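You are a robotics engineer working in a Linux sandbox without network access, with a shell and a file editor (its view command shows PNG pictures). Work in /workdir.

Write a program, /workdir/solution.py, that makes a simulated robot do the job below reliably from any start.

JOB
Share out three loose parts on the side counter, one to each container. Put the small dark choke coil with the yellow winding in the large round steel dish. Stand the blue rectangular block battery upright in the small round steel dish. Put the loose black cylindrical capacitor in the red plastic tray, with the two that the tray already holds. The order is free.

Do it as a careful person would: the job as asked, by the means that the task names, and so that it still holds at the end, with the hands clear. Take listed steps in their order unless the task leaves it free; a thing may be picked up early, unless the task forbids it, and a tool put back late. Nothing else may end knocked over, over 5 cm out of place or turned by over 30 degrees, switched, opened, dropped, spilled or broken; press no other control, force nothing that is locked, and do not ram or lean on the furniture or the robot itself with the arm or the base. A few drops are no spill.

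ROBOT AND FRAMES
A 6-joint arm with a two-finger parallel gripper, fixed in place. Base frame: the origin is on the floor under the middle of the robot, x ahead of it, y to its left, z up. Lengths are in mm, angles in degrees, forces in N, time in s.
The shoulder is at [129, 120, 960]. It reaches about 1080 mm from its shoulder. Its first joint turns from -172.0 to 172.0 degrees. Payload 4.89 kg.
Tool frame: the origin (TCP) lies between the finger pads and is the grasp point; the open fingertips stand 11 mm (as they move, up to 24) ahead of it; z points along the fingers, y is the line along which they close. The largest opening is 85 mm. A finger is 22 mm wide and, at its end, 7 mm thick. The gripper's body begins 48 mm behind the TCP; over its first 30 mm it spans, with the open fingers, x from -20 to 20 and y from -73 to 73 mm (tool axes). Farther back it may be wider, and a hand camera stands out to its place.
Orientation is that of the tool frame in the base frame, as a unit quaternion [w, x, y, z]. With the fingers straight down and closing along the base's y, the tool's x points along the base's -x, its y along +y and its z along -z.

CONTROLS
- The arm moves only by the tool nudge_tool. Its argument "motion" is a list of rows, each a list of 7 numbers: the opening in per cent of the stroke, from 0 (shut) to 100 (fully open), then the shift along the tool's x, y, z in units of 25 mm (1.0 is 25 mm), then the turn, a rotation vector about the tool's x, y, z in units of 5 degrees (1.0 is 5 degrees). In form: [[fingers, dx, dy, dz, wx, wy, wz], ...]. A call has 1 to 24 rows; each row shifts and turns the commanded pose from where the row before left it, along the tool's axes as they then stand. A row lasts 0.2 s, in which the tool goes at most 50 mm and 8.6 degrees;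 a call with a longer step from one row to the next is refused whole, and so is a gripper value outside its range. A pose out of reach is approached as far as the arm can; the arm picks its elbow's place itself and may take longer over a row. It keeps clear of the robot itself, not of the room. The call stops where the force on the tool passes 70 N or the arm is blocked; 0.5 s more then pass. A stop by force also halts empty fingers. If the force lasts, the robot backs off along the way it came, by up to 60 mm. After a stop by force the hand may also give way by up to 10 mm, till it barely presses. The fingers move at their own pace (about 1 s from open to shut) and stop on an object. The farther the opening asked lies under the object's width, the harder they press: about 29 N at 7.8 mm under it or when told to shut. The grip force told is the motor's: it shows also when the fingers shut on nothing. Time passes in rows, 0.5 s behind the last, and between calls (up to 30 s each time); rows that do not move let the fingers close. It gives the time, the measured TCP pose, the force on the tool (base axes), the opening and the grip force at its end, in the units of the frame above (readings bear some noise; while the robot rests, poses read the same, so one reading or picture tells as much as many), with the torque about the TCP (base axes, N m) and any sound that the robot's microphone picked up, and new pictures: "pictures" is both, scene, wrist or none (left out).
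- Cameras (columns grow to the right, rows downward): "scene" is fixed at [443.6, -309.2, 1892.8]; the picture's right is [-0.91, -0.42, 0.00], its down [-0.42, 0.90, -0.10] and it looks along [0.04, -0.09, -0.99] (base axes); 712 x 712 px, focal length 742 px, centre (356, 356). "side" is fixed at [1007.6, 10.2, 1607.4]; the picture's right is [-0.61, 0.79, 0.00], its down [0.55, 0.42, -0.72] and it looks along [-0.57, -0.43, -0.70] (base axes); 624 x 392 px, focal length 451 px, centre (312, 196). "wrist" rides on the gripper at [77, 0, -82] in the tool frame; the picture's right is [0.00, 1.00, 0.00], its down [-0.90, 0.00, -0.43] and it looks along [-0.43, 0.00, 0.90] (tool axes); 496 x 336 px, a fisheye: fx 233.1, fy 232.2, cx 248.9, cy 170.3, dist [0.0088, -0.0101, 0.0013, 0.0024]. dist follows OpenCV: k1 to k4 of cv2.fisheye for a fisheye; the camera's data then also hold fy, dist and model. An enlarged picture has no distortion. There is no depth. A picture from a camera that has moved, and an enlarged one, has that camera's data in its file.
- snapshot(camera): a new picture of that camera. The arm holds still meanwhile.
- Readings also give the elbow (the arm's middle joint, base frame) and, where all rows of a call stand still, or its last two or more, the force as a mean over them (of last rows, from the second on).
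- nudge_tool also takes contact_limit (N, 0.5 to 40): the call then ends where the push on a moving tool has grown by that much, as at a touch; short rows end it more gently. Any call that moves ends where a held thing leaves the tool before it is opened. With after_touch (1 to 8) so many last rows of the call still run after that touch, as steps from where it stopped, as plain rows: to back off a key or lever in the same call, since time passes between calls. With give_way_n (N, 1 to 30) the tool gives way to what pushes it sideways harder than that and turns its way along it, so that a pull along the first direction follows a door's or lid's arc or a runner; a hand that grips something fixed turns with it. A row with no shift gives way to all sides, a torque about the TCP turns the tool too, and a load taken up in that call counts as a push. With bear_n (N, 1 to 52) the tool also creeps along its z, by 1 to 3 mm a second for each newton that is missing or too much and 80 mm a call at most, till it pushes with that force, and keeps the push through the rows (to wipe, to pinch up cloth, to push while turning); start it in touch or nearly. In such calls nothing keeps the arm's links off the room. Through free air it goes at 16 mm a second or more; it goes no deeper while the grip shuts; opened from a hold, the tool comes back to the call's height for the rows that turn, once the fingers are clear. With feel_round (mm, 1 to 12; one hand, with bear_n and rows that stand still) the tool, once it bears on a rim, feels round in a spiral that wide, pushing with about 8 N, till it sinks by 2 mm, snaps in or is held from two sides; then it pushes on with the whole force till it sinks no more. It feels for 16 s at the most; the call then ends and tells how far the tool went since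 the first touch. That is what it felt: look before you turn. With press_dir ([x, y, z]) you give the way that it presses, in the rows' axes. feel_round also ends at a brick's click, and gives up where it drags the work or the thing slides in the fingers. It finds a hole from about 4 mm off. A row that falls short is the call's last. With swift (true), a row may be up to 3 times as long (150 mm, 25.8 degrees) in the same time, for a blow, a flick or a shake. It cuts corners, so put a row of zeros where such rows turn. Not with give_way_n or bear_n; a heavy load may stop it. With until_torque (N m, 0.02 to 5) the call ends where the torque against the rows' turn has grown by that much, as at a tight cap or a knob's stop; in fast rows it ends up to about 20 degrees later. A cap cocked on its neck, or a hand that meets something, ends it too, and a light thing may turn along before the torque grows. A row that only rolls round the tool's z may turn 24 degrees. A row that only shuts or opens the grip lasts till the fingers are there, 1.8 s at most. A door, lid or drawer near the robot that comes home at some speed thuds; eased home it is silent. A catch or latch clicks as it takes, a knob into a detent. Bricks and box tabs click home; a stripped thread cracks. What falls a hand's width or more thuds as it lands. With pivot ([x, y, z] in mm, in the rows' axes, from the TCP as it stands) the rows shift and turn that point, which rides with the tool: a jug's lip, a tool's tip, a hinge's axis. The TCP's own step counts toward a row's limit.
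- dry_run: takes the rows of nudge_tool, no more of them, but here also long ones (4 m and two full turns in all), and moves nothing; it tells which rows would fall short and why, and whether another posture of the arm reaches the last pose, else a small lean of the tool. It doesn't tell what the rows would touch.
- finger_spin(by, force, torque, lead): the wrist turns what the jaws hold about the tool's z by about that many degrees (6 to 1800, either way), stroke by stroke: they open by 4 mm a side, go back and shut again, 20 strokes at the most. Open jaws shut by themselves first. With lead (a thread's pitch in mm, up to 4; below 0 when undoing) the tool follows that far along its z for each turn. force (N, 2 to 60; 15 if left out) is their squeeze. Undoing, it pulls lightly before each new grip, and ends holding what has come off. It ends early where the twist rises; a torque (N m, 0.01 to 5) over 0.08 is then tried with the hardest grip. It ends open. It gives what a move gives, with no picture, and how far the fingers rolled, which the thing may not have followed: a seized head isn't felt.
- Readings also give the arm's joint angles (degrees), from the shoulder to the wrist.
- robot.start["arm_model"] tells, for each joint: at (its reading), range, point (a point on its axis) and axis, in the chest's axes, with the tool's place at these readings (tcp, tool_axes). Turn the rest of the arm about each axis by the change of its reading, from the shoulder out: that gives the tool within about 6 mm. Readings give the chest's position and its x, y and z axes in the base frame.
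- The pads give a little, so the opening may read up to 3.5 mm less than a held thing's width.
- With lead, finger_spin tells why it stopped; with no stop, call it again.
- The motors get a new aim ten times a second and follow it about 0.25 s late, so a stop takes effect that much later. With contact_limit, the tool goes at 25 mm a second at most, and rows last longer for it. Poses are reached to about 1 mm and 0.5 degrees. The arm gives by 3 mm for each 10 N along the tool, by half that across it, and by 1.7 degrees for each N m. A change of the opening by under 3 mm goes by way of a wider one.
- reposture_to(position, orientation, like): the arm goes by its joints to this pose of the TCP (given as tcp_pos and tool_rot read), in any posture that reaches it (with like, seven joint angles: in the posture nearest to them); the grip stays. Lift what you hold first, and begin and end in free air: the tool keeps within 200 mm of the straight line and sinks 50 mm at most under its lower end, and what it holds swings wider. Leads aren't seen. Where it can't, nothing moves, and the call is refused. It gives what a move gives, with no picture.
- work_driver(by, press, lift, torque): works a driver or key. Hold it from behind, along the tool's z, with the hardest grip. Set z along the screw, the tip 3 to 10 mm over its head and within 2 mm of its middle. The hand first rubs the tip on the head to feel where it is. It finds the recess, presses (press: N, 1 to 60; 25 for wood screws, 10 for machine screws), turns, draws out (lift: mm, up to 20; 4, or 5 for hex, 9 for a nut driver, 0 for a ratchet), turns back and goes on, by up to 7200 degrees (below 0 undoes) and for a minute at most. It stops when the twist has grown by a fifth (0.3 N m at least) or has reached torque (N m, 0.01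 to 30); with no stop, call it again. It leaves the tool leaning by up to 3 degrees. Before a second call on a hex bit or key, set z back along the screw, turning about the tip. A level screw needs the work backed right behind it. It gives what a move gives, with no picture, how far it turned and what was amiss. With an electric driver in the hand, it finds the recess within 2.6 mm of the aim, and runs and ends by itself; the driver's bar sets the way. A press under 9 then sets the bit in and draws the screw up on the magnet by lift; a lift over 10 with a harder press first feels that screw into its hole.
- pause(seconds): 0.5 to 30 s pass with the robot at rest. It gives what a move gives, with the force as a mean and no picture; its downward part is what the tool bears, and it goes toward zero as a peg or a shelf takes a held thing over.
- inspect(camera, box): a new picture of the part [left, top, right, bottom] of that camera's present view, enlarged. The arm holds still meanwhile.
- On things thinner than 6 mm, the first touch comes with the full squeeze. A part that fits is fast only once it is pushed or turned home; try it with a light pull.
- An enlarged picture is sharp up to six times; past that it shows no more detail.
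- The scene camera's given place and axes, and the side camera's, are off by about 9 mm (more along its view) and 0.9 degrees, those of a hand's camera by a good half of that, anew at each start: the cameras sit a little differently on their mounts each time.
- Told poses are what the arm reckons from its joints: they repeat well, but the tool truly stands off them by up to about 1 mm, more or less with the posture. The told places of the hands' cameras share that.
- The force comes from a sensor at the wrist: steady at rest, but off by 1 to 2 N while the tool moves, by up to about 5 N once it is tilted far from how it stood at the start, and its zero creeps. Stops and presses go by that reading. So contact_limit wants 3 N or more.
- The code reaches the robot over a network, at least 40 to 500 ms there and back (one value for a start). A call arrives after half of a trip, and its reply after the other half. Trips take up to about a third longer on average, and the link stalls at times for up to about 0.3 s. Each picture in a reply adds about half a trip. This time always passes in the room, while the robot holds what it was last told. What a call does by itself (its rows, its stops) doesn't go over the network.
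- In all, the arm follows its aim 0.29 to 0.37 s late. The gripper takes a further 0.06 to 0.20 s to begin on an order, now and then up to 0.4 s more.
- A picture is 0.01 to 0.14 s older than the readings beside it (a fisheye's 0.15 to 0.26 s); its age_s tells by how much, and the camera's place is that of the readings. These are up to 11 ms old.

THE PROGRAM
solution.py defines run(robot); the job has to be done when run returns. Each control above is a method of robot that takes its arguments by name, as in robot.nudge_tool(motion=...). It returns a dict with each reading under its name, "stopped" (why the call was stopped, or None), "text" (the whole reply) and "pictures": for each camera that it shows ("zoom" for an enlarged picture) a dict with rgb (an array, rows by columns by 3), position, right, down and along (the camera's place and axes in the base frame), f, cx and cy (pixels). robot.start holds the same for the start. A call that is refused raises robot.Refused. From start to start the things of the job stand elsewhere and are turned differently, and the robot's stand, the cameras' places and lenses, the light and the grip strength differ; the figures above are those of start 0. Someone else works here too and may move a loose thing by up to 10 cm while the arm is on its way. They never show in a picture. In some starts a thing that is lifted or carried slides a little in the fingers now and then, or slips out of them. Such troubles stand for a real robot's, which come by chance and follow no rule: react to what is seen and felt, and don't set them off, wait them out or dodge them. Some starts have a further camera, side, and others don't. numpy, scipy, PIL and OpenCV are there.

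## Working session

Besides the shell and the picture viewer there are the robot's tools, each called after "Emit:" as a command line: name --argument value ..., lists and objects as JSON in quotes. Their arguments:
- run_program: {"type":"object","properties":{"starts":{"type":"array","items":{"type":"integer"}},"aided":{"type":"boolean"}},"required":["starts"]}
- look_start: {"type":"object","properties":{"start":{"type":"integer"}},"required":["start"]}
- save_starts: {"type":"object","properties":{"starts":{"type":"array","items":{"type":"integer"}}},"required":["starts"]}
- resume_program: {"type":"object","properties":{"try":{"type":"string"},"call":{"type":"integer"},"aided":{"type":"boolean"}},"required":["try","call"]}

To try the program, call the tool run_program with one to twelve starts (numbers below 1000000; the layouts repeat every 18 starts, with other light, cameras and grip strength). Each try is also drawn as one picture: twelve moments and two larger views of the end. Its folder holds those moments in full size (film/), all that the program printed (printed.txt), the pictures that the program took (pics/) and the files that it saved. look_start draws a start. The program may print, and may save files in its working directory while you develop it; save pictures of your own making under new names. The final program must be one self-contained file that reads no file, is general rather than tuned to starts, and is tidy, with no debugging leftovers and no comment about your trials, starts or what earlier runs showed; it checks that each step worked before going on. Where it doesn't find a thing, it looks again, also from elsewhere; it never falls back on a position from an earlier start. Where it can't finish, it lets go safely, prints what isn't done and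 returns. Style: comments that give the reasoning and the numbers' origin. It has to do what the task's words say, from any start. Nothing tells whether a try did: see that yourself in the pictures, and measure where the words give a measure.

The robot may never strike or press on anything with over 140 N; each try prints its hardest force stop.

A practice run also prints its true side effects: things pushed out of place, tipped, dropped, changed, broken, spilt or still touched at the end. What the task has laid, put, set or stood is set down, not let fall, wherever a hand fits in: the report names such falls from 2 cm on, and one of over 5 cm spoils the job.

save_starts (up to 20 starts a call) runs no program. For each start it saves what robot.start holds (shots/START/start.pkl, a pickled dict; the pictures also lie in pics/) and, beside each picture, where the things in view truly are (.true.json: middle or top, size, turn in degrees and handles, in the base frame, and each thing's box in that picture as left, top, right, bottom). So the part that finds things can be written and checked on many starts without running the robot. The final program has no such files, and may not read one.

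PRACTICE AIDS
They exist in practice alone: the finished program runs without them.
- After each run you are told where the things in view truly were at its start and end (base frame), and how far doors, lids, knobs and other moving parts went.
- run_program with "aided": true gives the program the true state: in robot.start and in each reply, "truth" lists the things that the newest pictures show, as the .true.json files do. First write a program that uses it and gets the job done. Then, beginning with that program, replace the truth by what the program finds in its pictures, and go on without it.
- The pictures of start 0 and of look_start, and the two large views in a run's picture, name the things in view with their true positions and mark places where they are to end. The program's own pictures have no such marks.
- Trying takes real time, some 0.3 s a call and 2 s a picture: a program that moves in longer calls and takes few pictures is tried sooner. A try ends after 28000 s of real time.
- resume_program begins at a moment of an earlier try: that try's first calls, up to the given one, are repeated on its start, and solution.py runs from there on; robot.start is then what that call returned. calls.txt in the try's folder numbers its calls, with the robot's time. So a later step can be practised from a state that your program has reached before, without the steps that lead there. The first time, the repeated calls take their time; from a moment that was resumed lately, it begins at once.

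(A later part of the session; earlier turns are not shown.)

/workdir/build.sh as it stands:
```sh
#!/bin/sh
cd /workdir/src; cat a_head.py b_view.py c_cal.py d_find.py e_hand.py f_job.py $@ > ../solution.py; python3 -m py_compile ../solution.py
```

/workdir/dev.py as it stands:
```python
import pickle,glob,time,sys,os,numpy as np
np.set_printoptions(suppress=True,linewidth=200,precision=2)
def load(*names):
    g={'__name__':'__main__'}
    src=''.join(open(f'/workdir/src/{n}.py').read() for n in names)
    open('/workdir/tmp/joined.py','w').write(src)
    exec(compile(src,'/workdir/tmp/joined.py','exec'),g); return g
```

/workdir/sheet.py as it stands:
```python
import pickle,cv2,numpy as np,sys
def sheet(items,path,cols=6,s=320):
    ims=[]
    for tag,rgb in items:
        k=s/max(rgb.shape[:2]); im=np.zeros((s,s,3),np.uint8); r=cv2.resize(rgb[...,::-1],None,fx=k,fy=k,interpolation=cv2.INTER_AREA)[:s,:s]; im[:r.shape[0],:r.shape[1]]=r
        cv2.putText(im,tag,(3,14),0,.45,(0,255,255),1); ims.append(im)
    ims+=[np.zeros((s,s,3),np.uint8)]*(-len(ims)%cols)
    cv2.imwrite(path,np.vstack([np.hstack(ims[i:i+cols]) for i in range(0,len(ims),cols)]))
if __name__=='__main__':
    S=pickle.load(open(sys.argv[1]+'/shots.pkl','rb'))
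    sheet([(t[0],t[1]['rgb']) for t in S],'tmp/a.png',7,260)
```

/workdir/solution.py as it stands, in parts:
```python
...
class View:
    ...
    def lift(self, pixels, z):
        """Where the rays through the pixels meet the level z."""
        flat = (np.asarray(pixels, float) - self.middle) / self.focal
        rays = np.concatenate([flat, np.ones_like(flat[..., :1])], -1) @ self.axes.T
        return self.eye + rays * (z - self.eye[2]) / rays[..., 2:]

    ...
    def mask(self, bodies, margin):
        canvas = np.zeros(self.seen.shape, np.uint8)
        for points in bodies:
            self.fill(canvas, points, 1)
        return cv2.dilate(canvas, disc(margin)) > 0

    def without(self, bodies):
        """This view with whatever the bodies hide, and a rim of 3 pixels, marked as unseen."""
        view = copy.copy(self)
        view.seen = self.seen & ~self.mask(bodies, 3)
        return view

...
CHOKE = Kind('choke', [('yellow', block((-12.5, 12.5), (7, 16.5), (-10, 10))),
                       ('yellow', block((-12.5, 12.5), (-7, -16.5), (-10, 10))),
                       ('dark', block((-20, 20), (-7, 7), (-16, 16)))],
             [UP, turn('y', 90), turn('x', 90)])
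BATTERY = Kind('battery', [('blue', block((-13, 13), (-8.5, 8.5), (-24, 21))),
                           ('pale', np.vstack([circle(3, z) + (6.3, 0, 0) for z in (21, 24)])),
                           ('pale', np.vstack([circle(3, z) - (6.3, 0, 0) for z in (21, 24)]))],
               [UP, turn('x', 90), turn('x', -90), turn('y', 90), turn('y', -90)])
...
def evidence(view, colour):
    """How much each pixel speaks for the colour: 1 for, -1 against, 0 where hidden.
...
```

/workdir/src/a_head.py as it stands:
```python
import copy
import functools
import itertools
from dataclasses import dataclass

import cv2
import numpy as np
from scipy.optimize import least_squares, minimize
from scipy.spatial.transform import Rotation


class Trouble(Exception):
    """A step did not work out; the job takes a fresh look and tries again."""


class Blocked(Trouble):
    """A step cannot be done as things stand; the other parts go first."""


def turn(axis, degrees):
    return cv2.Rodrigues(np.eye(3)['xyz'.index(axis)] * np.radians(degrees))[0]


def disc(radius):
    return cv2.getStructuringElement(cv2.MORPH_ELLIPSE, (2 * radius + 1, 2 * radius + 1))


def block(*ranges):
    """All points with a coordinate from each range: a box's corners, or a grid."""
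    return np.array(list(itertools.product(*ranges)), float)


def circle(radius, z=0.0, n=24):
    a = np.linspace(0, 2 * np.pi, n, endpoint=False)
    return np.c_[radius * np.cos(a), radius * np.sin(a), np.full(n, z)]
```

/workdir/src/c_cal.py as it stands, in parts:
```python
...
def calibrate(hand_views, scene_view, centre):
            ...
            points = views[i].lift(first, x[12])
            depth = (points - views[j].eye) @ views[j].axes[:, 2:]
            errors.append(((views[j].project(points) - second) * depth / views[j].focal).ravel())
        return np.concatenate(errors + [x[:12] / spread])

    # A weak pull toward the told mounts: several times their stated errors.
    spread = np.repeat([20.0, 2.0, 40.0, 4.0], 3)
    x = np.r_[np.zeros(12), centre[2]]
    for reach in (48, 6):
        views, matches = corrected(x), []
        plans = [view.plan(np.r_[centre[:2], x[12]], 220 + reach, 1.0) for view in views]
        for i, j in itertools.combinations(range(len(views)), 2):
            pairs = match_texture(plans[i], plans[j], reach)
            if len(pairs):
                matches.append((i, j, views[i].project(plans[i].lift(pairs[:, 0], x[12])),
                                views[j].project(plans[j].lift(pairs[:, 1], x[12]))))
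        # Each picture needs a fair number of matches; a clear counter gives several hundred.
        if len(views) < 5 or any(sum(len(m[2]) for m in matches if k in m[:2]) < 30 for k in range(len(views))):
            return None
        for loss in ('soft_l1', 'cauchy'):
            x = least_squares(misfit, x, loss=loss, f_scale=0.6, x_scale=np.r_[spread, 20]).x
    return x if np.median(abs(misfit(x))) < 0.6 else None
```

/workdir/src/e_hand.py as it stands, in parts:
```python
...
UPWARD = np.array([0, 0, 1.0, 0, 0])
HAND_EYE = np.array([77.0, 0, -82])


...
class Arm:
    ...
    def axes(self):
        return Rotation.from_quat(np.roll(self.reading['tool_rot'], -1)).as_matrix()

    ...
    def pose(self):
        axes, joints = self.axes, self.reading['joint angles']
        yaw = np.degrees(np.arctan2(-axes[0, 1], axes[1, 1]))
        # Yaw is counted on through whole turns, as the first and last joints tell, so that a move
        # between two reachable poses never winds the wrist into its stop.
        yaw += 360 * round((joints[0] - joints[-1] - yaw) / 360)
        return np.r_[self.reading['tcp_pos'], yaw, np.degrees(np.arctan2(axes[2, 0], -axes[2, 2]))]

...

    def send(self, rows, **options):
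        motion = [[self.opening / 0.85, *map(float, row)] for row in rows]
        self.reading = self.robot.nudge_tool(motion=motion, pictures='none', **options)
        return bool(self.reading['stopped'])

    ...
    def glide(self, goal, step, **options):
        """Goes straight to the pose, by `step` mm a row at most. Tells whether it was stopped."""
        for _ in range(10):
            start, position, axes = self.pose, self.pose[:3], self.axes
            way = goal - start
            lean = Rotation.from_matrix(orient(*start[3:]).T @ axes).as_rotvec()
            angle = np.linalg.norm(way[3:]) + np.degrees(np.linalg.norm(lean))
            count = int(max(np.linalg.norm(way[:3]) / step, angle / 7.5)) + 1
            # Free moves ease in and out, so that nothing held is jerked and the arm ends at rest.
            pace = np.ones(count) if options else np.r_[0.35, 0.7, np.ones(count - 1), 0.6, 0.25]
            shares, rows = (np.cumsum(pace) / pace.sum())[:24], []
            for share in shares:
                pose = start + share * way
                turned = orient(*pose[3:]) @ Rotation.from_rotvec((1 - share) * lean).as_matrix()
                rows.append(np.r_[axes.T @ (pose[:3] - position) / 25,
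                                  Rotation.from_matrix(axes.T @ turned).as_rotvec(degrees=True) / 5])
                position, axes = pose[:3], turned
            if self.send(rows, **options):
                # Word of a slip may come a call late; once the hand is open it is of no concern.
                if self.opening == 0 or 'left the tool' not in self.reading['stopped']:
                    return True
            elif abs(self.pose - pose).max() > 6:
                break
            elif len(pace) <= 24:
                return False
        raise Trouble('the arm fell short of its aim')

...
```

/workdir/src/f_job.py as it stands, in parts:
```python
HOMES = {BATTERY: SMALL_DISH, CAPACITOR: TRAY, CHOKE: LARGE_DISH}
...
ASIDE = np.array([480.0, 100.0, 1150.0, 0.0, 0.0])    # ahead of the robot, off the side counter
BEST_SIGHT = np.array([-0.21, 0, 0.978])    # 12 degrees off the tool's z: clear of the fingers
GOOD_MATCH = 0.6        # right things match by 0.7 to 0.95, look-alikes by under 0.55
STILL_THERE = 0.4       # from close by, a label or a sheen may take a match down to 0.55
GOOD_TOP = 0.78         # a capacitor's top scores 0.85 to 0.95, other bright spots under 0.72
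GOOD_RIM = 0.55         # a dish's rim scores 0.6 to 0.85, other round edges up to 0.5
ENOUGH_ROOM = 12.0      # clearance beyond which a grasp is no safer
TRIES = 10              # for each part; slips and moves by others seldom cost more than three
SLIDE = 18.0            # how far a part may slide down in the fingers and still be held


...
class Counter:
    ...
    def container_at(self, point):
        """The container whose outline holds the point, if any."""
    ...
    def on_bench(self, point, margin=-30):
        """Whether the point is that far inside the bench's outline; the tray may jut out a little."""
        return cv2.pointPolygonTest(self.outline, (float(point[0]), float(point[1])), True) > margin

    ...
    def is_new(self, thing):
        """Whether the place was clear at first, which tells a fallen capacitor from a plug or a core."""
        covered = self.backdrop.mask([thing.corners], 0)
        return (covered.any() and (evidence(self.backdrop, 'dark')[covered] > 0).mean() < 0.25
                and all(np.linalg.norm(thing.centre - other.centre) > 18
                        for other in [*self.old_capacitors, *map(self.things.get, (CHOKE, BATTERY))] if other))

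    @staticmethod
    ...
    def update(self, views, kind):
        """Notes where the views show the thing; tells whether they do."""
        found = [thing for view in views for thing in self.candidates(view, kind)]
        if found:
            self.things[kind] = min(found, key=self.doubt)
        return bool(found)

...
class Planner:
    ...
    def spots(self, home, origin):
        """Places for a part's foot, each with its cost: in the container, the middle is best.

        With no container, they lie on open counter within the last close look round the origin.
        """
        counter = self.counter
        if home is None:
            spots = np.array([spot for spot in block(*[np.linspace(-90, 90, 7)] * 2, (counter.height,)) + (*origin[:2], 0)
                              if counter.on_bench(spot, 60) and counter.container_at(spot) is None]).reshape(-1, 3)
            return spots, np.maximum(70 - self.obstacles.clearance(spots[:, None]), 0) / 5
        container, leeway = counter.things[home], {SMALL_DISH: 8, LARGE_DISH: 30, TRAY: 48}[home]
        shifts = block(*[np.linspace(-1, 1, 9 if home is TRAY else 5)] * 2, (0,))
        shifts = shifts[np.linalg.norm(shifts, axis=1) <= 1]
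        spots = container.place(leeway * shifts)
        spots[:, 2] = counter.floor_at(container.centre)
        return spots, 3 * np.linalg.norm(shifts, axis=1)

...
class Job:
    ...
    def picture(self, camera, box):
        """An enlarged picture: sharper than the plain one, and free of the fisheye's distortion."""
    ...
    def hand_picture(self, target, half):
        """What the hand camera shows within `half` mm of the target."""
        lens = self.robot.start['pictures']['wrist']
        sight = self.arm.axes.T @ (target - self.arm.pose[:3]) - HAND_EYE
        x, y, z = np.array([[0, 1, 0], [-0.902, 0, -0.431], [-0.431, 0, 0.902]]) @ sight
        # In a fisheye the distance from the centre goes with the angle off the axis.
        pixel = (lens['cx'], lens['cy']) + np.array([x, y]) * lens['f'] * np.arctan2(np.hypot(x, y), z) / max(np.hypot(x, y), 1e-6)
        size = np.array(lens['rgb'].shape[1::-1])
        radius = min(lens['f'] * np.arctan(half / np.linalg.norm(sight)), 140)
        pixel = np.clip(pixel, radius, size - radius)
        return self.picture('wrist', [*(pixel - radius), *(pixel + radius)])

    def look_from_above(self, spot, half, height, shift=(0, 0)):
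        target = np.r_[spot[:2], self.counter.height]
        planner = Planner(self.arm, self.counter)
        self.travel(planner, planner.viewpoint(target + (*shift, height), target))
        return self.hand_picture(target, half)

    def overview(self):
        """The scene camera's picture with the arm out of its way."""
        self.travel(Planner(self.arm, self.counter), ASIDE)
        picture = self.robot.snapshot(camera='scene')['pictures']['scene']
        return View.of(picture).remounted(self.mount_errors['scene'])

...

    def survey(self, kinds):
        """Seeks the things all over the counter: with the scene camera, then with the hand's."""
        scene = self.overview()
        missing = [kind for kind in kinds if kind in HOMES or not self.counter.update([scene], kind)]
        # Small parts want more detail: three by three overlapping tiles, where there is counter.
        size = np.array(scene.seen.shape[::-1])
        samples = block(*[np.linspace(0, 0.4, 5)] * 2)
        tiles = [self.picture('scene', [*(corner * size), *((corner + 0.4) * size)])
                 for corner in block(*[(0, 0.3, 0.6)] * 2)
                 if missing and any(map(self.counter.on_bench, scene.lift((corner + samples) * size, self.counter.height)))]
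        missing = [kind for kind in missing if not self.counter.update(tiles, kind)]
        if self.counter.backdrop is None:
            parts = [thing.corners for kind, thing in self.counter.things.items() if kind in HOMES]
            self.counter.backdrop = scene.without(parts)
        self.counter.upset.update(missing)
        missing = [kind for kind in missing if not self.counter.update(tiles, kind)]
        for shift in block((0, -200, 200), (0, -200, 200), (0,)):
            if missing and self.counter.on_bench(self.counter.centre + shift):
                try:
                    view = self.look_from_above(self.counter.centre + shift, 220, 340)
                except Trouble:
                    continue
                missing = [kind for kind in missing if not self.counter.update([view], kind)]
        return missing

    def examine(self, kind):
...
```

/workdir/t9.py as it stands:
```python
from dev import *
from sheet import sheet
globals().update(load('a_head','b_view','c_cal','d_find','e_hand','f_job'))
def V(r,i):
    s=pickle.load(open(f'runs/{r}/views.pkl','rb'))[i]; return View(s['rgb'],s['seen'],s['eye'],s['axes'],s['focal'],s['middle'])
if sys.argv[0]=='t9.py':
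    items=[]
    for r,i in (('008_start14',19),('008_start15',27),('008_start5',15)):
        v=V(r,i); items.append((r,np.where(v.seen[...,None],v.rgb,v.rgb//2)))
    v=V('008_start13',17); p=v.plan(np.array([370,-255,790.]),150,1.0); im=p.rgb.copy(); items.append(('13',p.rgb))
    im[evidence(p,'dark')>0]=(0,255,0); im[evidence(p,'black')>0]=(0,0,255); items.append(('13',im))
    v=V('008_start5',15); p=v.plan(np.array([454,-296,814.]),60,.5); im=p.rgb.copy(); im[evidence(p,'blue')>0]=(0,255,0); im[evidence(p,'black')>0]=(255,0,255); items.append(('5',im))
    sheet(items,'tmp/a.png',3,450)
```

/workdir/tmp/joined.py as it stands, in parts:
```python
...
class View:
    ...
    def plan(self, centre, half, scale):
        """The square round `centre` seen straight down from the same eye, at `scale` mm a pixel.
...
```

Emit:
run_program --starts '[10,15,4]'

```text
start 10: the program ran to its end; ended at 320 s after 148 calls; force stops 0; side effects: none; picture: runs/012_start10/film.png
truly, at the start (base frame, mm): old choke middle [712.0, -497.0, 806.0], turned -97.0 degrees; sorting dish middle [629.0, -615.0, 811.0], turned -135.0 degrees; block battery middle [697.0, -405.0, 814.0], turned 44.0 degrees; screw dish top [500.0, -508.0, 794.0], turned 17.0 degrees; new capacitor middle [612.0, -233.0, 805.0], turned 5.0 degrees; scrap tray middle [303.0, -365.0, 852.0], turned 19.0 degrees; burst capacitor middle [307.0, -321.0, 803.0], turned -71.0 degrees; old choke middle [658.0, -431.0, 804.0], turned -135.0 degrees; burst capacitor middle [274.0, -343.0, 803.0], turned -71.0 degrees; screw dish middle [500.0, -508.0, 800.0], turned 17.0 degrees
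truly, at the end (base frame, mm): old choke middle [630.0, -615.0, 820.0], turned -90.0 degrees; sorting dish middle [629.0, -615.0, 811.0], turned -135.0 degrees; block battery middle [502.0, -508.0, 818.0], turned 60.0 degrees; screw dish top [501.0, -507.0, 794.0], turned 17.0 degrees; new capacitor middle [329.0, -368.0, 809.0], turned -35.0 degrees; scrap tray middle [303.0, -365.0, 852.0], turned 19.0 degrees
truly, parts that move: lead drawer slides from 0 (shut) to 290 (open) mm: 250 at the start, 250 to 250 on the way, 250 at the end; glue gun trigger turns from 0 (shut) to 12 (open) degrees: -0 at the start, -0 to -0 on the way, -0 at the end
battery: it slipped out of the fingers
Done: each part was seen in its container.

start 15: the program ran to its end; ended at 343 s after 148 calls; force stops 0; side effects: none; picture: runs/012_start15/film.png
truly, at the start (base frame, mm): old choke middle [863.0, -422.0, 806.0], turned -41.0 degrees; sorting dish middle [759.0, -614.0, 811.0], turned -37.0 degrees; block battery middle [637.0, -186.0, 814.0], turned -135.0 degrees; screw dish top [566.0, -481.0, 794.0], turned -165.0 degrees; new capacitor middle [774.0, -389.0, 805.0], turned 163.0 degrees; scrap tray middle [407.0, -310.0, 852.0], turned 110.0 degrees; burst capacitor middle [385.0, -339.0, 803.0], turned 20.0 degrees; burst capacitor middle [363.0, -307.0, 803.0], turned 20.0 degrees
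truly, at the end (base frame, mm): old choke middle [759.0, -614.0, 820.0], turned -75.0 degrees; sorting dish middle [759.0, -614.0, 811.0], turned -37.0 degrees; block battery middle [563.0, -481.0, 818.0], turned -120.0 degrees; screw dish top [566.0, -481.0, 794.0], turned -165.0 degrees; new capacitor middle [409.0, -283.0, 809.0], turned -147.0 degrees; scrap tray middle [407.0, -310.0, 852.0], turned 110.0 degrees
truly, parts that move: top counter drawer slides from 0 (shut) to 290 (open) mm: 0 at the start, 0 to 0 on the way, 0 at the end; middle counter drawer slides from 0 (shut) to 290 (open) mm: 0 at the start, 0 to 0 on the way, 0 at the end; lead drawer slides from 0 (shut) to 290 (open) mm: 250 at the start, 250 to 250 on the way, 250 at the end; glue gun trigger turns from 0 (shut) to 12 (open) degrees: -0 at the start, -0 to -0 on the way, -0 at the end
battery: it slipped out of the fingers
Done: each part was seen in its container.

start 4: the program ran to its end; ended at 300 s after 155 calls; force stops 0; side effects: none; picture: runs/012_start4/film.png
truly, at the start (base frame, mm): old choke middle [579.0, -478.0, 806.0], turned 160.0 degrees; sorting dish middle [722.0, -539.0, 811.0], turned -117.0 degrees; block battery middle [477.0, -136.0, 814.0], turned 177.0 degrees; screw dish top [549.0, -281.0, 794.0], turned -154.0 degrees; new capacitor middle [727.0, -253.0, 805.0], turned 94.0 degrees; scrap tray middle [368.0, -349.0, 852.0], turned 36.0 degrees
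truly, at the end (base frame, mm): old choke middle [719.0, -541.0, 820.0], turned 165.0 degrees; sorting dish middle [722.0, -539.0, 811.0], turned -117.0 degrees; block battery middle [548.0, -282.0, 818.0], turned 60.0 degrees; screw dish top [550.0, -281.0, 794.0], turned -154.0 degrees; new capacitor middle [396.0, -345.0, 809.0], turned 72.0 degrees; scrap tray middle [368.0, -349.0, 852.0], turned 36.0 degrees
truly, parts that move: middle counter drawer slides from 0 (shut) to 290 (open) mm: 0 at the start, 0 to 0 on the way, 0 at the end; lead drawer slides from 0 (shut) to 290 (open) mm: 250 at the start, 250 to 250 on the way, 250 at the end; glue gun trigger turns from 0 (shut) to 12 (open) degrees: -0 at the start, -0 to -0 on the way, -0 at the end
battery: it slipped out of the fingers
choke: it slipped out of the fingers
Done: each part was seen in its container.
```

```bash
cd /workdir && for s in 10 15 4; do echo == $s; grep -E '^(EXAMINE|PLAN|PICKED|SET|  !)' runs/012_start$s/log.txt | cut -c1-150; done
```

```text
== 10
EXAMINE tray@[303.1, -364.8, 851.2] yaw 19 z[0.0, 0.0, 1.0] m0.97  0
EXAMINE battery@[697.6, -405.3, 812.7] yaw 45 z[0.0, 0.0, 1.0] m0.86  1555
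PLAN battery small dish [697.6, -405.3, 831.9, 45.2, 0.0] 17 33 0 room 17.2 0.5s
PICKED 17.5
  ! set_down it slipped out of the fingers
EXAMINE battery@[510.3, -500.2, 805.7] yaw -134 z[0.7, 0.7, 0.0] m0.93  0
PLAN battery small dish NONE 0.0s
PLAN battery None [504.2, -506.4, 822.8, 45.5, -35.0] 17 33 0 room 3.9 0.7s
PICKED 17.5
SET
EXAMINE battery@[416.4, -596.6, 801.7] yaw 45 z[0.7, 0.7, 0.0] m0.96  0
PLAN battery small dish [425.4, -587.6, 818.8, -134.9, -35.0] 17 33 90.0 room 25.6 0.2s
PICKED 17.5
EXAMINE small dish@[502.6, -506.6, 788.7] yaw 0 z[0.0, 0.0, 1.0] m0.80  0
SET
EXAMINE battery@[503.5, -507.4, 816.7] yaw 60 z[0.0, 0.0, 1.0] m0.88 home 164
EXAMINE capacitor@[612.8, -232.7, 803.7] yaw 0 z[0.0, 0.0, 1.0] m0.91  2040
PLAN capacitor tray [612.8, -232.7, 816.8, -120.0, 0.0] 21 37 0 room 43.5 5.9s
PICKED 22.0
SET
EXAMINE capacitor@[330.5, -368.1, 807.7] yaw 0 z[0.0, 0.0, 1.0] m0.89 home 0
EXAMINE choke@[713.3, -497.1, 804.7] yaw 84 z[0.0, 0.0, 1.0] m0.93  649
PLAN choke large dish [713.3, -497.1, 815.2, -186.4, 0.0] 40 56 0 room 13.2 0.4s
PICKED 39.9
SET
EXAMINE choke@[631.4, -614.8, 818.7] yaw 90 z[0.0, 0.0, 1.0] m0.94 home 460
EXAMINE battery@[503.2, -507.9, 816.7] yaw 60 z[0.0, 0.0, 1.0] m0.89 home 162
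EXAMINE capacitor@[330.4, -368.1, 807.7] yaw 0 z[0.0, 0.0, 1.0] m0.89 home 51
== 15
EXAMINE tray@[405.6, -309.4, 852.0] yaw 110 z[0.0, 0.0, 1.0] m0.97  0
EXAMINE battery@[635.7, -185.0, 813.5] yaw 44 z[0.0, 0.0, 1.0] m0.85  789
PLAN battery small dish [635.7, -185.0, 832.8, 44.5, 0.0] 17 33 0 room 48.3 0.4s
PICKED 17.7
  ! set_down it slipped out of the fingers
EXAMINE battery@[572.4, -473.9, 806.5] yaw -141 z[0.8, 0.6, 0.0] m0.91  0
PLAN battery small dish NONE 0.0s
PLAN battery None [566.2, -479.0, 821.8, 38.9, 0.0] 17 33 0 room 4.0 0.6s
PICKED 17.7
SET
EXAMINE battery@[476.8, -566.8, 802.5] yaw 45 z[0.7, 0.7, 0.0] m0.97  0
PLAN battery small dish [485.9, -557.8, 819.7, -135.1, -35.0] 17 33 90.0 room 26.6 0.3s
PICKED 17.7
EXAMINE small dish@[564.6, -479.9, 789.5] yaw 0 z[0.0, 0.0, 1.0] m0.76  0
SET
EXAMINE battery@[562.0, -479.6, 817.5] yaw 60 z[0.0, 0.0, 1.0] m0.91 home 12
EXAMINE capacitor@[772.5, -387.5, 804.5] yaw 0 z[0.0, 0.0, 1.0] m0.92  2247
PLAN capacitor tray [772.5, -387.5, 817.7, -120.0, 0.0] 21 37 0 room 25.0 5.1s
PICKED 21.2
SET
EXAMINE capacitor@[407.8, -282.0, 808.5] yaw 0 z[0.0, 0.0, 1.0] m0.91 home 26
EXAMINE choke@[862.1, -420.6, 805.5] yaw 139 z[0.0, 0.0, 1.0] m0.93  3368
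PLAN choke large dish [859.8, -423.2, 818.2, -131.2, 15.0] 40 56 0 room 59.7 0.4s
PICKED 40.0
SET
EXAMINE choke@[758.1, -612.6, 819.5] yaw 105 z[0.0, 0.0, 1.0] m0.93 home 322
EXAMINE battery@[562.5, -479.3, 817.5] yaw 60 z[0.0, 0.0, 1.0] m0.91 home 0
EXAMINE capacitor@[408.2, -282.0, 808.5] yaw 0 z[0.0, 0.0, 1.0] m0.91 home 48
== 4
EXAMINE tray@[368.6, -350.9, 852.9] yaw 36 z[0.0, 0.0, 1.0] m0.96  0
EXAMINE battery@[475.9, -137.0, 814.4] yaw -4 z[0.0, 0.0, 1.0] m0.84  159
PLAN battery small dish [475.9, -137.0, 833.6, -4.4, 0.0] 17 33 0 room 69.5 0.5s
PICKED 17.7
  ! set_down it slipped out of the fingers
EXAMINE battery@[555.5, -281.6, 807.4] yaw -180 z[1.0, 0.0, 0.0] m0.92  665
PLAN battery small dish NONE 0.0s
PLAN battery None [559.5, -281.6, 824.6, 0.1, 15.0] 17 33 0 room 3.6 0.7s
PICKED 17.7
SET
EXAMINE battery@[470.2, -191.8, 803.4] yaw 0 z[1.0, 0.0, 0.0] m0.93  69
PLAN battery small dish [485.0, -191.8, 819.3, 0.2, 45.0] 17 33 -90.0 room 15.3 0.4s
PICKED 17.7
SET
EXAMINE battery@[546.5, -283.2, 818.4] yaw 59 z[0.0, 0.0, 1.0] m0.87 home 691
EXAMINE capacitor@[725.6, -253.9, 805.4] yaw 0 z[0.0, 0.0, 1.0] m0.91  3588
PLAN capacitor tray [725.6, -253.9, 818.5, -120.0, 0.0] 21 37 0 room 28.9 4.8s
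PICKED 21.1
SET
EXAMINE capacitor@[393.9, -346.7, 809.4] yaw 0 z[0.0, 0.0, 1.0] m0.88 home 63
EXAMINE choke@[577.2, -478.5, 806.4] yaw 159 z[0.0, 0.0, 1.0] m0.94  265
PLAN choke large dish [577.2, -478.5, 817.7, -200.6, 0.0] 33 49 0 room 56.8 0.5s
  ! pick it slipped out of the fingers
EXAMINE choke@[577.6, -480.7, 806.4] yaw 162 z[0.0, 0.0, 1.0] m0.93  379
PLAN choke large dish [577.6, -480.7, 817.7, -197.9, 0.0] 33 49 0 room 60.2 0.4s
PICKED 33.5
SET
EXAMINE choke@[717.6, -541.6, 820.4] yaw 165 z[0.0, 0.0, 1.0] m0.93 home 280
EXAMINE battery@[546.6, -282.8, 818.4] yaw 60 z[0.0, 0.0, 1.0] m0.87 home 722
EXAMINE capacitor@[395.1, -345.4, 809.4] yaw 0 z[0.0, 0.0, 1.0] m0.88 home 45
```

View /workdir/runs/012_start10/film.png

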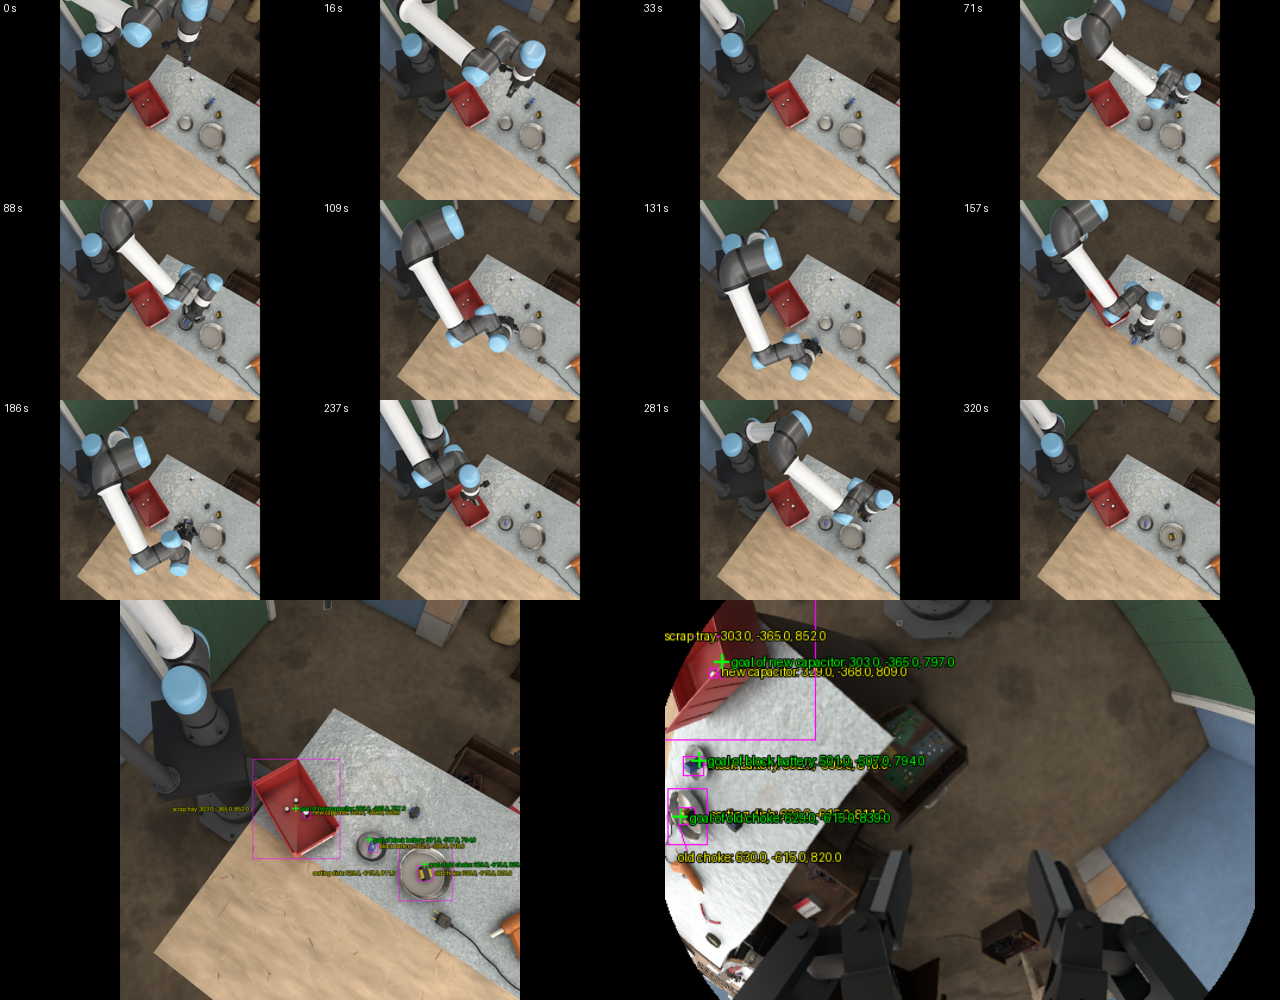

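```bash
cd /workdir && cat > t13.py <<'E'
from t9 import *
import re
items=[]
for r in sys.argv[1:]:
    L=open(f'runs/{r}/log.txt').read()
    m=re.findall(r'cand (\d+) battery \S+ battery@\[([^\]]*)\]',L)[-1]
    v=V(r,int(m[0])); c=np.array(eval(m[1])); items.append((r,v.plan(c,55,0.35).rgb))
sheet(items,'tmp/a.png',5,280)
E
python3 t13.py 012_start10 012_start15 012_start4 011_start4 011_start9
```

```text
(no output)
```

View /workdir/tmp/a.png

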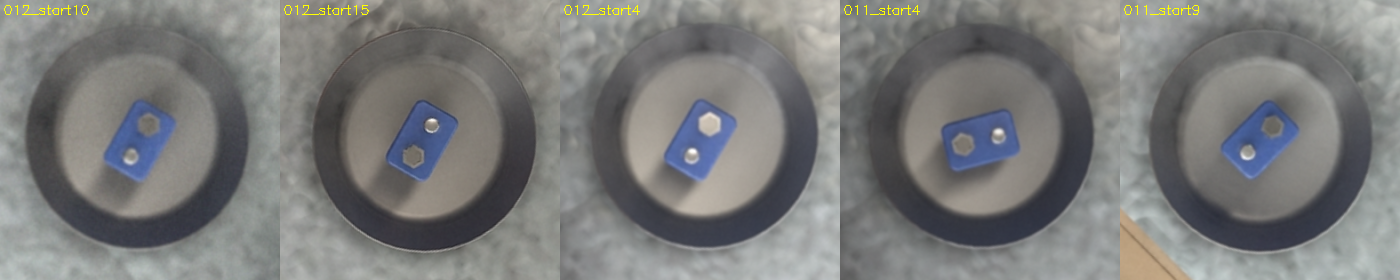

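```bash
cd /workdir && cp -r src tmp/src_012 && python3 - <<'E'
def edit(p,*pairs):
    s=open(p).read()
    for a,b in pairs:
        assert s.count(a)==1,(p,a,s.count(a))
        s=s.replace(a,b)
    open(p,'w').write(s)
edit('src/a_head.py',("import copy\n",'''"""Shares out a battery, a capacitor and a choke to two steel dishes and a red tray.

1. The two cameras and the counter's height are calibrated on the counter's speckles.
2. Containers and parts are found by matching models of their shape and colour to the pictures.
3. Each part is looked at from above, pinched where the hand has the most room, and lowered till
   it is felt to stand. One that has been moved, has slipped or has fallen over is sought anew.
4. The job ends when all three have been seen in their containers, with none touched since.

Lengths are in mm and angles in degrees, in the base frame unless said otherwise. The sizes of the
things are their measured ones; those of the hand follow the gripper's data and its pictures.
"""
import copy
'''))
edit('src/c_cal.py',
("""        if len(views) < 5 or any(sum(len(m[2]) for m in matches if k in m[:2]) < 30 for k in range(len(views))):
            return None
""","""        counts = [sum(len(match[2]) for match in matches if k in match[:2]) for k in range(len(views))]
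        if len(views) < 5 or min(counts) < 30:
            return None
"""),
("""    for reach in (48, 6):
""","""    # The first pass searches as far as the told mounts can be off; the second only refines.
    for reach in (48, 6):
"""),
("""    return x if np.median""","""    # Views that agree do so to within a pixel of the plans, which is 1 mm.
    return x if np.median"""))
edit('src/e_hand.py',
("HAND_EYE = np.array([77.0, 0, -82])\n","""# The hand camera's place, and its right, down and along, in the tool frame (from its data).
HAND_EYE = np.array([77.0, 0, -82])
HAND_AXES = np.array([[0, 1, 0], [-0.902, 0, -0.431], [-0.431, 0, 0.902]])
BEST_SIGHT = np.array([-0.21, 0, 0.978])    # 12 degrees off the tool's z: well in view, clear of the fingers
"""),
("""    def send(self, rows, **options):
""","""    def send(self, rows, **options):
        \"\"\"Runs the rows with the fingers as they were last told. Tells whether it was stopped.\"\"\"
"""),
("""            count = int(max(""","""            # A row may turn by 8.6 degrees, in units of 5, and shifts in units of 25 mm.
            count = int(max("""))
edit('src/f_job.py',
("""BEST_SIGHT = np.array([-0.21, 0, 0.978])    # 12 degrees off the tool's z: clear of the fingers
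GOOD_MATCH = 0.6        # right things match by 0.7 to 0.95, look-alikes by under 0.55
STILL_THERE = 0.4       # from close by, a label or a sheen may take a match down to 0.55
GOOD_TOP = 0.78         # a capacitor's top scores 0.85 to 0.95, other bright spots under 0.72
GOOD_RIM = 0.55         # a dish's rim scores 0.6 to 0.85, other round edges up to 0.5
ENOUGH_ROOM = 12.0      # clearance beyond which a grasp is no safer
TRIES = 10              # for each part; slips and moves by others seldom cost more than three
SLIDE = 18.0            # how far a part may slide down in the fingers and still be held
""","""GOOD_MATCH = 0.6        # overlap of model and picture; blur, sheen and a label may cost a third
STILL_THERE = 0.4       # enough to confirm a thing at the very place where it is expected
GOOD_TOP = 0.78         # a capacitor's top is sharp all round; a rounded square or nut is less so
GOOD_RIM = 0.55         # over half of a dish's rim shows as an edge, the rest is lost in glare
ENOUGH_ROOM = 12.0      # clearance beyond which a grasp is no safer: four times the cameras' error
TRIES = 10              # for each part: a slip, a move by someone or a check takes one each
SLIDE = 18.0            # a part that slides further down than the deepest bite has left the pads
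"""),
("""        covered = self.backdrop.mask([thing.corners], 0)
        return (covered.any() and (evidence(self.backdrop, 'dark')[covered] > 0).mean() < 0.25
                and all(np.linalg.norm(thing.centre - other.centre) > 18
                        for other in [*self.old_capacitors, *map(self.things.get, (CHOKE, BATTERY))] if other))
""","""        others = [*self.old_capacitors, *(self.things[kind] for kind in (CHOKE, BATTERY) if kind in self.things)]
        # No other part's middle can be nearer than its half width and the capacitor's radius.
        if any(np.linalg.norm(thing.centre - other.centre) < 18 for other in others):
            return False
        covered = self.backdrop.mask([thing.corners], 0)
        return covered.any() and (evidence(self.backdrop, 'dark')[covered] > 0).mean() < 0.25
"""),
("""            spots = np.array([spot for spot in block(*[np.linspace(-90, 90, 7)] * 2, (counter.height,)) + (*origin[:2], 0)
                              if counter.on_bench(spot, 60) and counter.container_at(spot) is None]).reshape(-1, 3)
""","""            spots = block(*[np.linspace(-90, 90, 7)] * 2, (0,)) + (*origin[:2], counter.height)
            spots = spots[[counter.on_bench(spot, 60) and counter.container_at(spot) is None for spot in spots]]
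            # Room all round lets the hand lean as it must to stand a battery up.
"""),
("""        container, leeway = counter""","""        # The leeway leaves the part's whole foot on the flat floor, with some 8 mm to spare.
        container, leeway = counter"""),
("""        sight = self.arm.axes.T @ (target - self.arm.pose[:3]) - HAND_EYE
        x, y, z = np.array([[0, 1, 0], [-0.902, 0, -0.431], [-0.431, 0, 0.902]]) @ sight
        # In a fisheye the distance from the centre goes with the angle off the axis.
        pixel = (lens['cx'], lens['cy']) + np.array([x, y]) * lens['f'] * np.arctan2(np.hypot(x, y), z) / max(np.hypot(x, y), 1e-6)
""","""        sight = HAND_AXES @ (self.arm.axes.T @ (target - self.arm.pose[:3]) - HAND_EYE)
        # In a fisheye the distance from the centre goes with the angle off the axis.
        aside = max(np.linalg.norm(sight[:2]), 1e-6)
        pixel = (lens['cx'], lens['cy']) + sight[:2] / aside * lens['f'] * np.arctan2(aside, sight[2])
"""),
("""    def survey(self, kinds):
""","""    def tiles(self, scene):
        \"\"\"Enlargements of three by three overlapping parts of the scene, where it shows the bench.\"\"\"
        size, samples = np.array(scene.seen.shape[::-1]), block(*[np.linspace(0, 0.4, 5)] * 2)
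        for corner in block(*[(0, 0.3, 0.6)] * 2):
            if any(map(self.counter.on_bench, scene.lift((corner + samples) * size, self.counter.height))):
                yield self.picture('scene', [*(corner * size), *((corner + 0.4) * size)])

    def survey(self, kinds):
"""),
("""        \"\"\"Seeks the things all over the counter: with the scene camera, then with the hand's.\"\"\"
        scene = self.overview()
        missing = [kind for kind in kinds if kind in HOMES or not self.counter.update([scene], kind)]
        # Small parts want more detail: three by three overlapping tiles, where there is counter.
        size = np.array(scene.seen.shape[::-1])
        samples = block(*[np.linspace(0, 0.4, 5)] * 2)
        tiles = [self.picture('scene', [*(corner * size), *((corner + 0.4) * size)])
                 for corner in block(*[(0, 0.3, 0.6)] * 2)
                 if missing and any(map(self.counter.on_bench, scene.lift((corner + samples) * size, self.counter.height)))]
        missing = [kind for kind in missing if not self.counter.update(tiles, kind)]
        if self.counter.backdrop is None:
            parts = [thing.corners for kind, thing in self.counter.things.items() if kind in HOMES]
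            self.counter.backdrop = scene.without(parts)
        self.counter.upset.update(missing)
        missing = [kind for kind in missing if not self.counter.update(tiles, kind)]
        for shift in block((0, -200, 200), (0, -200, 200), (0,)):
            if missing and self.counter.on_bench(self.counter.centre + shift):
                try:
                    view = self.look_from_above(self.counter.centre + shift, 220, 340)
                except Trouble:
                    continue
                missing = [kind for kind in missing if not self.counter.update([view], kind)]
        return missing
""","""        \"\"\"Seeks the things all over the counter, and returns those that it does not find.\"\"\"
        counter, scene = self.counter, self.overview()
        # The containers show well in the plain picture; the small parts want more detail.
        missing = [kind for kind in kinds if kind in HOMES or not counter.update([scene], kind)]
        tiles = list(self.tiles(scene)) if missing else []
        missing = [kind for kind in missing if not counter.update(tiles, kind)]
        if counter.backdrop is None:
            counter.backdrop = scene.without([thing.corners for kind, thing in counter.things.items() if kind in HOMES])
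        # What is not seen standing may have fallen over, or be hidden from the scene camera.
        counter.upset.update(missing)
        missing = [kind for kind in missing if not counter.update(tiles, kind)]
        for shift in block((0, -200, 200), (0, -200, 200), (0,)):
            if missing and counter.on_bench(counter.centre + shift):
                try:
                    view = self.look_from_above(counter.centre + shift, 220, 340)
                except Trouble:
                    continue
                missing = [kind for kind in missing if not counter.update([view], kind)]
        return missing
"""))
E
./build.sh; awk 'length>118{print FILENAME": "FNR": "length}' solution.py; python3 -m pyflakes solution.py 2>&1 | head; ./build.sh z_debug.py
```

```text
solution.py: 1062: 120
python3.13: No module named pyflakes
```

Emit:
run_program --starts '[1,14,17,100,101,102,103,104,105]'

```text
start 1: the program ran to its end; ended at 387 s after 170 calls; force stops 0; side effects: none; picture: runs/013_start1/film.png
truly, at the start (base frame, mm): old choke middle [620.0, -309.0, 806.0], turned -50.0 degrees; sorting dish middle [745.0, -585.0, 811.0], turned 96.0 degrees; block battery middle [653.0, -270.0, 814.0], turned 155.0 degrees; screw dish top [488.0, -513.0, 794.0], turned 62.0 degrees; new capacitor middle [646.0, -347.0, 805.0], turned 41.0 degrees; scrap tray middle [326.0, -354.0, 852.0], turned -60.0 degrees; burst capacitor middle [342.0, -322.0, 803.0], turned -150.0 degrees; burst capacitor middle [370.0, -350.0, 803.0], turned -150.0 degrees; screw dish middle [488.0, -513.0, 800.0], turned 62.0 degrees
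truly, at the end (base frame, mm): old choke middle [745.0, -584.0, 820.0], turned -45.0 degrees; sorting dish middle [745.0, -585.0, 811.0], turned 96.0 degrees; block battery middle [488.0, -513.0, 818.0], turned 150.0 degrees; screw dish top [488.0, -513.0, 794.0], turned 62.0 degrees; new capacitor middle [272.0, -360.0, 804.0], turned -154.0 degrees; scrap tray middle [326.0, -354.0, 852.0], turned -60.0 degrees
truly, parts that move: lead drawer slides from 0 (shut) to 290 (open) mm: 250 at the start, 250 to 250 on the way, 250 at the end
capacitor: it slipped out of the fingers
capacitor: it is no longer where it was
capacitor: the capacitor is nowhere to be seen
choke: it is no longer where it was
capacitor: it slipped out of the fingers
capacitor: it slipped out of the fingers
capacitor: it is hemmed in
Done: each part was seen in its container.

start 14: the program ran to its end; ended at 243 s after 105 calls; force stops 0; side effects: none; picture: runs/013_start14/film.png
truly, at the start (base frame, mm): old choke middle [632.0, -450.0, 806.0], turned -52.0 degrees; sorting dish middle [745.0, -639.0, 811.0], turned -130.0 degrees; block battery middle [665.0, -276.0, 814.0], turned 2.0 degrees; screw dish top [501.0, -573.0, 794.0], turned 162.0 degrees; new capacitor middle [564.0, -426.0, 805.0], turned -117.0 degrees; scrap tray middle [337.0, -427.0, 852.0], turned 95.0 degrees
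truly, at the end (base frame, mm): old choke middle [745.0, -640.0, 820.0], turned -60.0 degrees; sorting dish middle [745.0, -639.0, 811.0], turned -130.0 degrees; block battery middle [502.0, -575.0, 818.0], turned 0.0 degrees; screw dish top [501.0, -573.0, 794.0], turned 162.0 degrees; new capacitor middle [347.0, -404.0, 809.0], turned 134.0 degrees; scrap tray middle [337.0, -427.0, 852.0], turned 95.0 degrees
truly, parts that move: top counter drawer slides from 0 (shut) to 290 (open) mm: 0 at the start, 0 to 0 on the way, 0 at the end; middle counter drawer slides from 0 (shut) to 290 (open) mm: 0 at the start, 0 to 0 on the way, 0 at the end; glue gun trigger turns from 0 (shut) to 12 (open) degrees: -0 at the start, -0 to -0 on the way, -0 at the end; lead drawer slides from 0 (shut) to 290 (open) mm: 250 at the start, 250 to 250 on the way, 250 at the end
capacitor: it is no longer where it was
Done: each part was seen in its container.

start 17: the program ran to its end; ended at 196 s after 95 calls; force stops 0; side effects: none; picture: runs/013_start17/film.png
truly, at the start (base frame, mm): old choke middle [663.0, -383.0, 806.0], turned 118.0 degrees; sorting dish middle [561.0, -536.0, 811.0], turned 49.0 degrees; block battery middle [808.0, -552.0, 814.0], turned 23.0 degrees; screw dish top [590.0, -322.0, 794.0], turned 145.0 degrees; new capacitor middle [728.0, -284.0, 805.0], turned -135.0 degrees; scrap tray middle [417.0, -361.0, 852.0], turned -135.0 degrees
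truly, at the end (base frame, mm): old choke middle [562.0, -535.0, 820.0], turned 105.0 degrees; sorting dish middle [561.0, -536.0, 811.0], turned 49.0 degrees; block battery middle [589.0, -320.0, 818.0], turned -60.0 degrees; screw dish top [590.0, -322.0, 794.0], turned 145.0 degrees; new capacitor middle [416.0, -325.0, 809.0], turned 150.0 degrees; scrap tray middle [417.0, -361.0, 852.0], turned -135.0 degrees
truly, parts that move: glue gun trigger turns from 0 (shut) to 12 (open) degrees: -0 at the start, -0 to -0 on the way, -0 at the end; lead drawer slides from 0 (shut) to 290 (open) mm: 250 at the start, 250 to 250 on the way, 250 at the end
Done: each part was seen in its container.

start 100: the program ran to its end; ended at 193 s after 96 calls; force stops 0; side effects: none; picture: runs/013_start100/film.png
truly, at the start (base frame, mm): old choke middle [712.0, -497.0, 806.0], turned -97.0 degrees; sorting dish middle [629.0, -615.0, 811.0], turned -135.0 degrees; block battery middle [697.0, -405.0, 814.0], turned 44.0 degrees; screw dish top [500.0, -508.0, 794.0], turned 17.0 degrees; new capacitor middle [612.0, -233.0, 805.0], turned 5.0 degrees; scrap tray middle [303.0, -365.0, 852.0], turned 19.0 degrees; burst capacitor middle [274.0, -343.0, 803.0], turned -71.0 degrees; burst capacitor middle [306.0, -321.0, 803.0], turned -71.0 degrees; screw dish middle [500.0, -508.0, 800.0], turned 17.0 degrees
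truly, at the end (base frame, mm): old choke middle [629.0, -615.0, 820.0], turned -90.0 degrees; sorting dish middle [629.0, -615.0, 811.0], turned -135.0 degrees; block battery middle [500.0, -508.0, 818.0], turned 45.0 degrees; screw dish top [500.0, -508.0, 794.0], turned 17.0 degrees; new capacitor middle [286.0, -395.0, 809.0], turned -20.0 degrees; scrap tray middle [303.0, -365.0, 852.0], turned 19.0 degrees
truly, parts that move: lead drawer slides from 0 (shut) to 290 (open) mm: 250 at the start, 250 to 250 on the way, 250 at the end; glue gun trigger turns from 0 (shut) to 12 (open) degrees: -0 at the start, -0 to -0 on the way, -0 at the end
Done: each part was seen in its container.

start 101: the program ran to its end; ended at 225 s after 95 calls; force stops 0; side effects: none; picture: runs/013_start101/film.png
truly, at the start (base frame, mm): old choke middle [772.0, -226.0, 806.0], turned 21.0 degrees; sorting dish middle [794.0, -460.0, 811.0], turned -118.0 degrees; block battery middle [540.0, -50.0, 814.0], turned 8.0 degrees; screw dish top [591.0, -555.0, 794.0], turned -36.0 degrees; new capacitor middle [581.0, -200.0, 805.0], turned -11.0 degrees; scrap tray middle [363.0, -240.0, 852.0], turned 180.0 degrees
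truly, at the end (base frame, mm): old choke middle [796.0, -462.0, 820.0], turned 15.0 degrees; sorting dish middle [794.0, -460.0, 811.0], turned -118.0 degrees; block battery middle [591.0, -557.0, 818.0], turned 15.0 degrees; screw dish top [591.0, -555.0, 794.0], turned -36.0 degrees; new capacitor middle [338.0, -226.0, 809.0], turned -27.0 degrees; scrap tray middle [364.0, -240.0, 852.0], turned 180.0 degrees
truly, parts that move: top counter drawer slides from 0 (shut) to 290 (open) mm: 0 at the start, 0 to 0 on the way, 0 at the end; glue gun trigger turns from 0 (shut) to 12 (open) degrees: -0 at the start, -0 to -0 on the way, -0 at the end; lead drawer slides from 0 (shut) to 290 (open) mm: 250 at the start, 250 to 250 on the way, 250 at the end
Done: each part was seen in its container.

start 102: the program ran to its end; ended at 182 s after 96 calls; force stops 0; side effects: none; picture: runs/013_start102/film.png
truly, at the start (base frame, mm): old choke middle [774.0, -450.0, 806.0], turned -147.0 degrees; sorting dish middle [462.0, -562.0, 811.0], turned 40.0 degrees; block battery middle [695.0, -459.0, 814.0], turned 162.0 degrees; screw dish top [556.0, -344.0, 794.0], turned -137.0 degrees; new capacitor middle [384.0, -394.0, 805.0], turned -149.0 degrees; scrap tray middle [332.0, -276.0, 852.0], turned 132.0 degrees
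truly, at the end (base frame, mm): old choke middle [460.0, -562.0, 820.0], turned -150.0 degrees; sorting dish middle [462.0, -562.0, 811.0], turned 40.0 degrees; block battery middle [555.0, -343.0, 818.0], turned 165.0 degrees; screw dish top [556.0, -344.0, 794.0], turned -137.0 degrees; new capacitor middle [326.0, -251.0, 809.0], turned -124.0 degrees; scrap tray middle [332.0, -276.0, 852.0], turned 132.0 degrees
truly, parts that move: glue gun trigger turns from 0 (shut) to 12 (open) degrees: -0 at the start, -0 to -0 on the way, -0 at the end; lead drawer slides from 0 (shut) to 290 (open) mm: 250 at the start, 250 to 250 on the way, 250 at the end
Done: each part was seen in its container.

start 103: the program ran to its end; ended at 208 s after 101 calls; force stops 0; side effects: none; picture: runs/013_start103/film.png
truly, at the start (base frame, mm): old choke middle [575.0, -414.0, 806.0], turned -53.0 degrees; sorting dish middle [688.0, -487.0, 811.0], turned 135.0 degrees; block battery middle [562.0, -170.0, 814.0], turned 84.0 degrees; screw dish top [456.0, -500.0, 794.0], turned -71.0 degrees; new capacitor middle [369.0, -256.0, 805.0], turned 76.0 degrees; scrap tray middle [272.0, -317.0, 852.0], turned -139.0 degrees
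truly, at the end (base frame, mm): old choke middle [688.0, -486.0, 820.0], turned -60.0 degrees; sorting dish middle [688.0, -487.0, 811.0], turned 135.0 degrees; block battery middle [454.0, -498.0, 818.0], turned 90.0 degrees; screw dish top [456.0, -500.0, 794.0], turned -71.0 degrees; new capacitor middle [233.0, -346.0, 809.0], turned 56.0 degrees; scrap tray middle [272.0, -317.0, 852.0], turned -139.0 degrees
truly, parts that move: glue gun trigger turns from 0 (shut) to 12 (open) degrees: -0 at the start, -0 to -0 on the way, -0 at the end; lead drawer slides from 0 (shut) to 290 (open) mm: 250 at the start, 250 to 250 on the way, 250 at the end
Done: each part was seen in its container.

start 104: the program ran to its end; ended at 248 s after 116 calls; force stops 0; side effects: none; picture: runs/013_start104/film.png
truly, at the start (base frame, mm): old choke middle [632.0, -450.0, 806.0], turned -52.0 degrees; sorting dish middle [745.0, -639.0, 811.0], turned -130.0 degrees; block battery middle [665.0, -276.0, 814.0], turned 2.0 degrees; screw dish top [501.0, -573.0, 794.0], turned 162.0 degrees; new capacitor middle [564.0, -426.0, 805.0], turned -117.0 degrees; scrap tray middle [337.0, -427.0, 852.0], turned 95.0 degrees
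truly, at the end (base frame, mm): old choke middle [745.0, -640.0, 820.0], turned -60.0 degrees; sorting dish middle [745.0, -639.0, 811.0], turned -130.0 degrees; block battery middle [500.0, -575.0, 818.0], turned 30.0 degrees; screw dish top [501.0, -573.0, 794.0], turned 162.0 degrees; new capacitor middle [347.0, -405.0, 809.0], turned 129.0 degrees; scrap tray middle [337.0, -427.0, 852.0], turned 95.0 degrees
truly, parts that move: top counter drawer slides from 0 (shut) to 290 (open) mm: 0 at the start, 0 to 0 on the way, 0 at the end; middle counter drawer slides from 0 (shut) to 290 (open) mm: 0 at the start, 0 to 0 on the way, 0 at the end; lead drawer slides from 0 (shut) to 290 (open) mm: 250 at the start, 250 to 250 on the way, 250 at the end; glue gun trigger turns from 0 (shut) to 12 (open) degrees: -0 at the start, -0 to -0 on the way, -0 at the end
battery: it slipped out of the fingers
Done: each part was seen in its container.

start 105: the program ran to its end; ended at 201 s after 95 calls; force stops 0; side effects: none; picture: runs/013_start105/film.png
truly, at the start (base frame, mm): old choke middle [863.0, -422.0, 806.0], turned -41.0 degrees; sorting dish middle [759.0, -614.0, 811.0], turned -37.0 degrees; block battery middle [637.0, -186.0, 814.0], turned -135.0 degrees; screw dish top [566.0, -481.0, 794.0], turned -165.0 degrees; new capacitor middle [774.0, -389.0, 805.0], turned 163.0 degrees; scrap tray middle [407.0, -310.0, 852.0], turned 110.0 degrees
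truly, at the end (base frame, mm): old choke middle [757.0, -613.0, 820.0], turned -75.0 degrees; sorting dish middle [759.0, -614.0, 811.0], turned -37.0 degrees; block battery middle [566.0, -479.0, 818.0], turned -135.0 degrees; screw dish top [566.0, -481.0, 794.0], turned -165.0 degrees; new capacitor middle [410.0, -284.0, 809.0], turned 37.0 degrees; scrap tray middle [407.0, -310.0, 852.0], turned 110.0 degrees
truly, parts that move: top counter drawer slides from 0 (shut) to 290 (open) mm: 0 at the start, 0 to 0 on the way, 0 at the end; lead drawer slides from 0 (shut) to 290 (open) mm: 250 at the start, 250 to 250 on the way, 250 at the end; glue gun trigger turns from 0 (shut) to 12 (open) degrees: -0 at the start, -0 to -0 on the way, -0 at the end
Done: each part was seen in its container.
```

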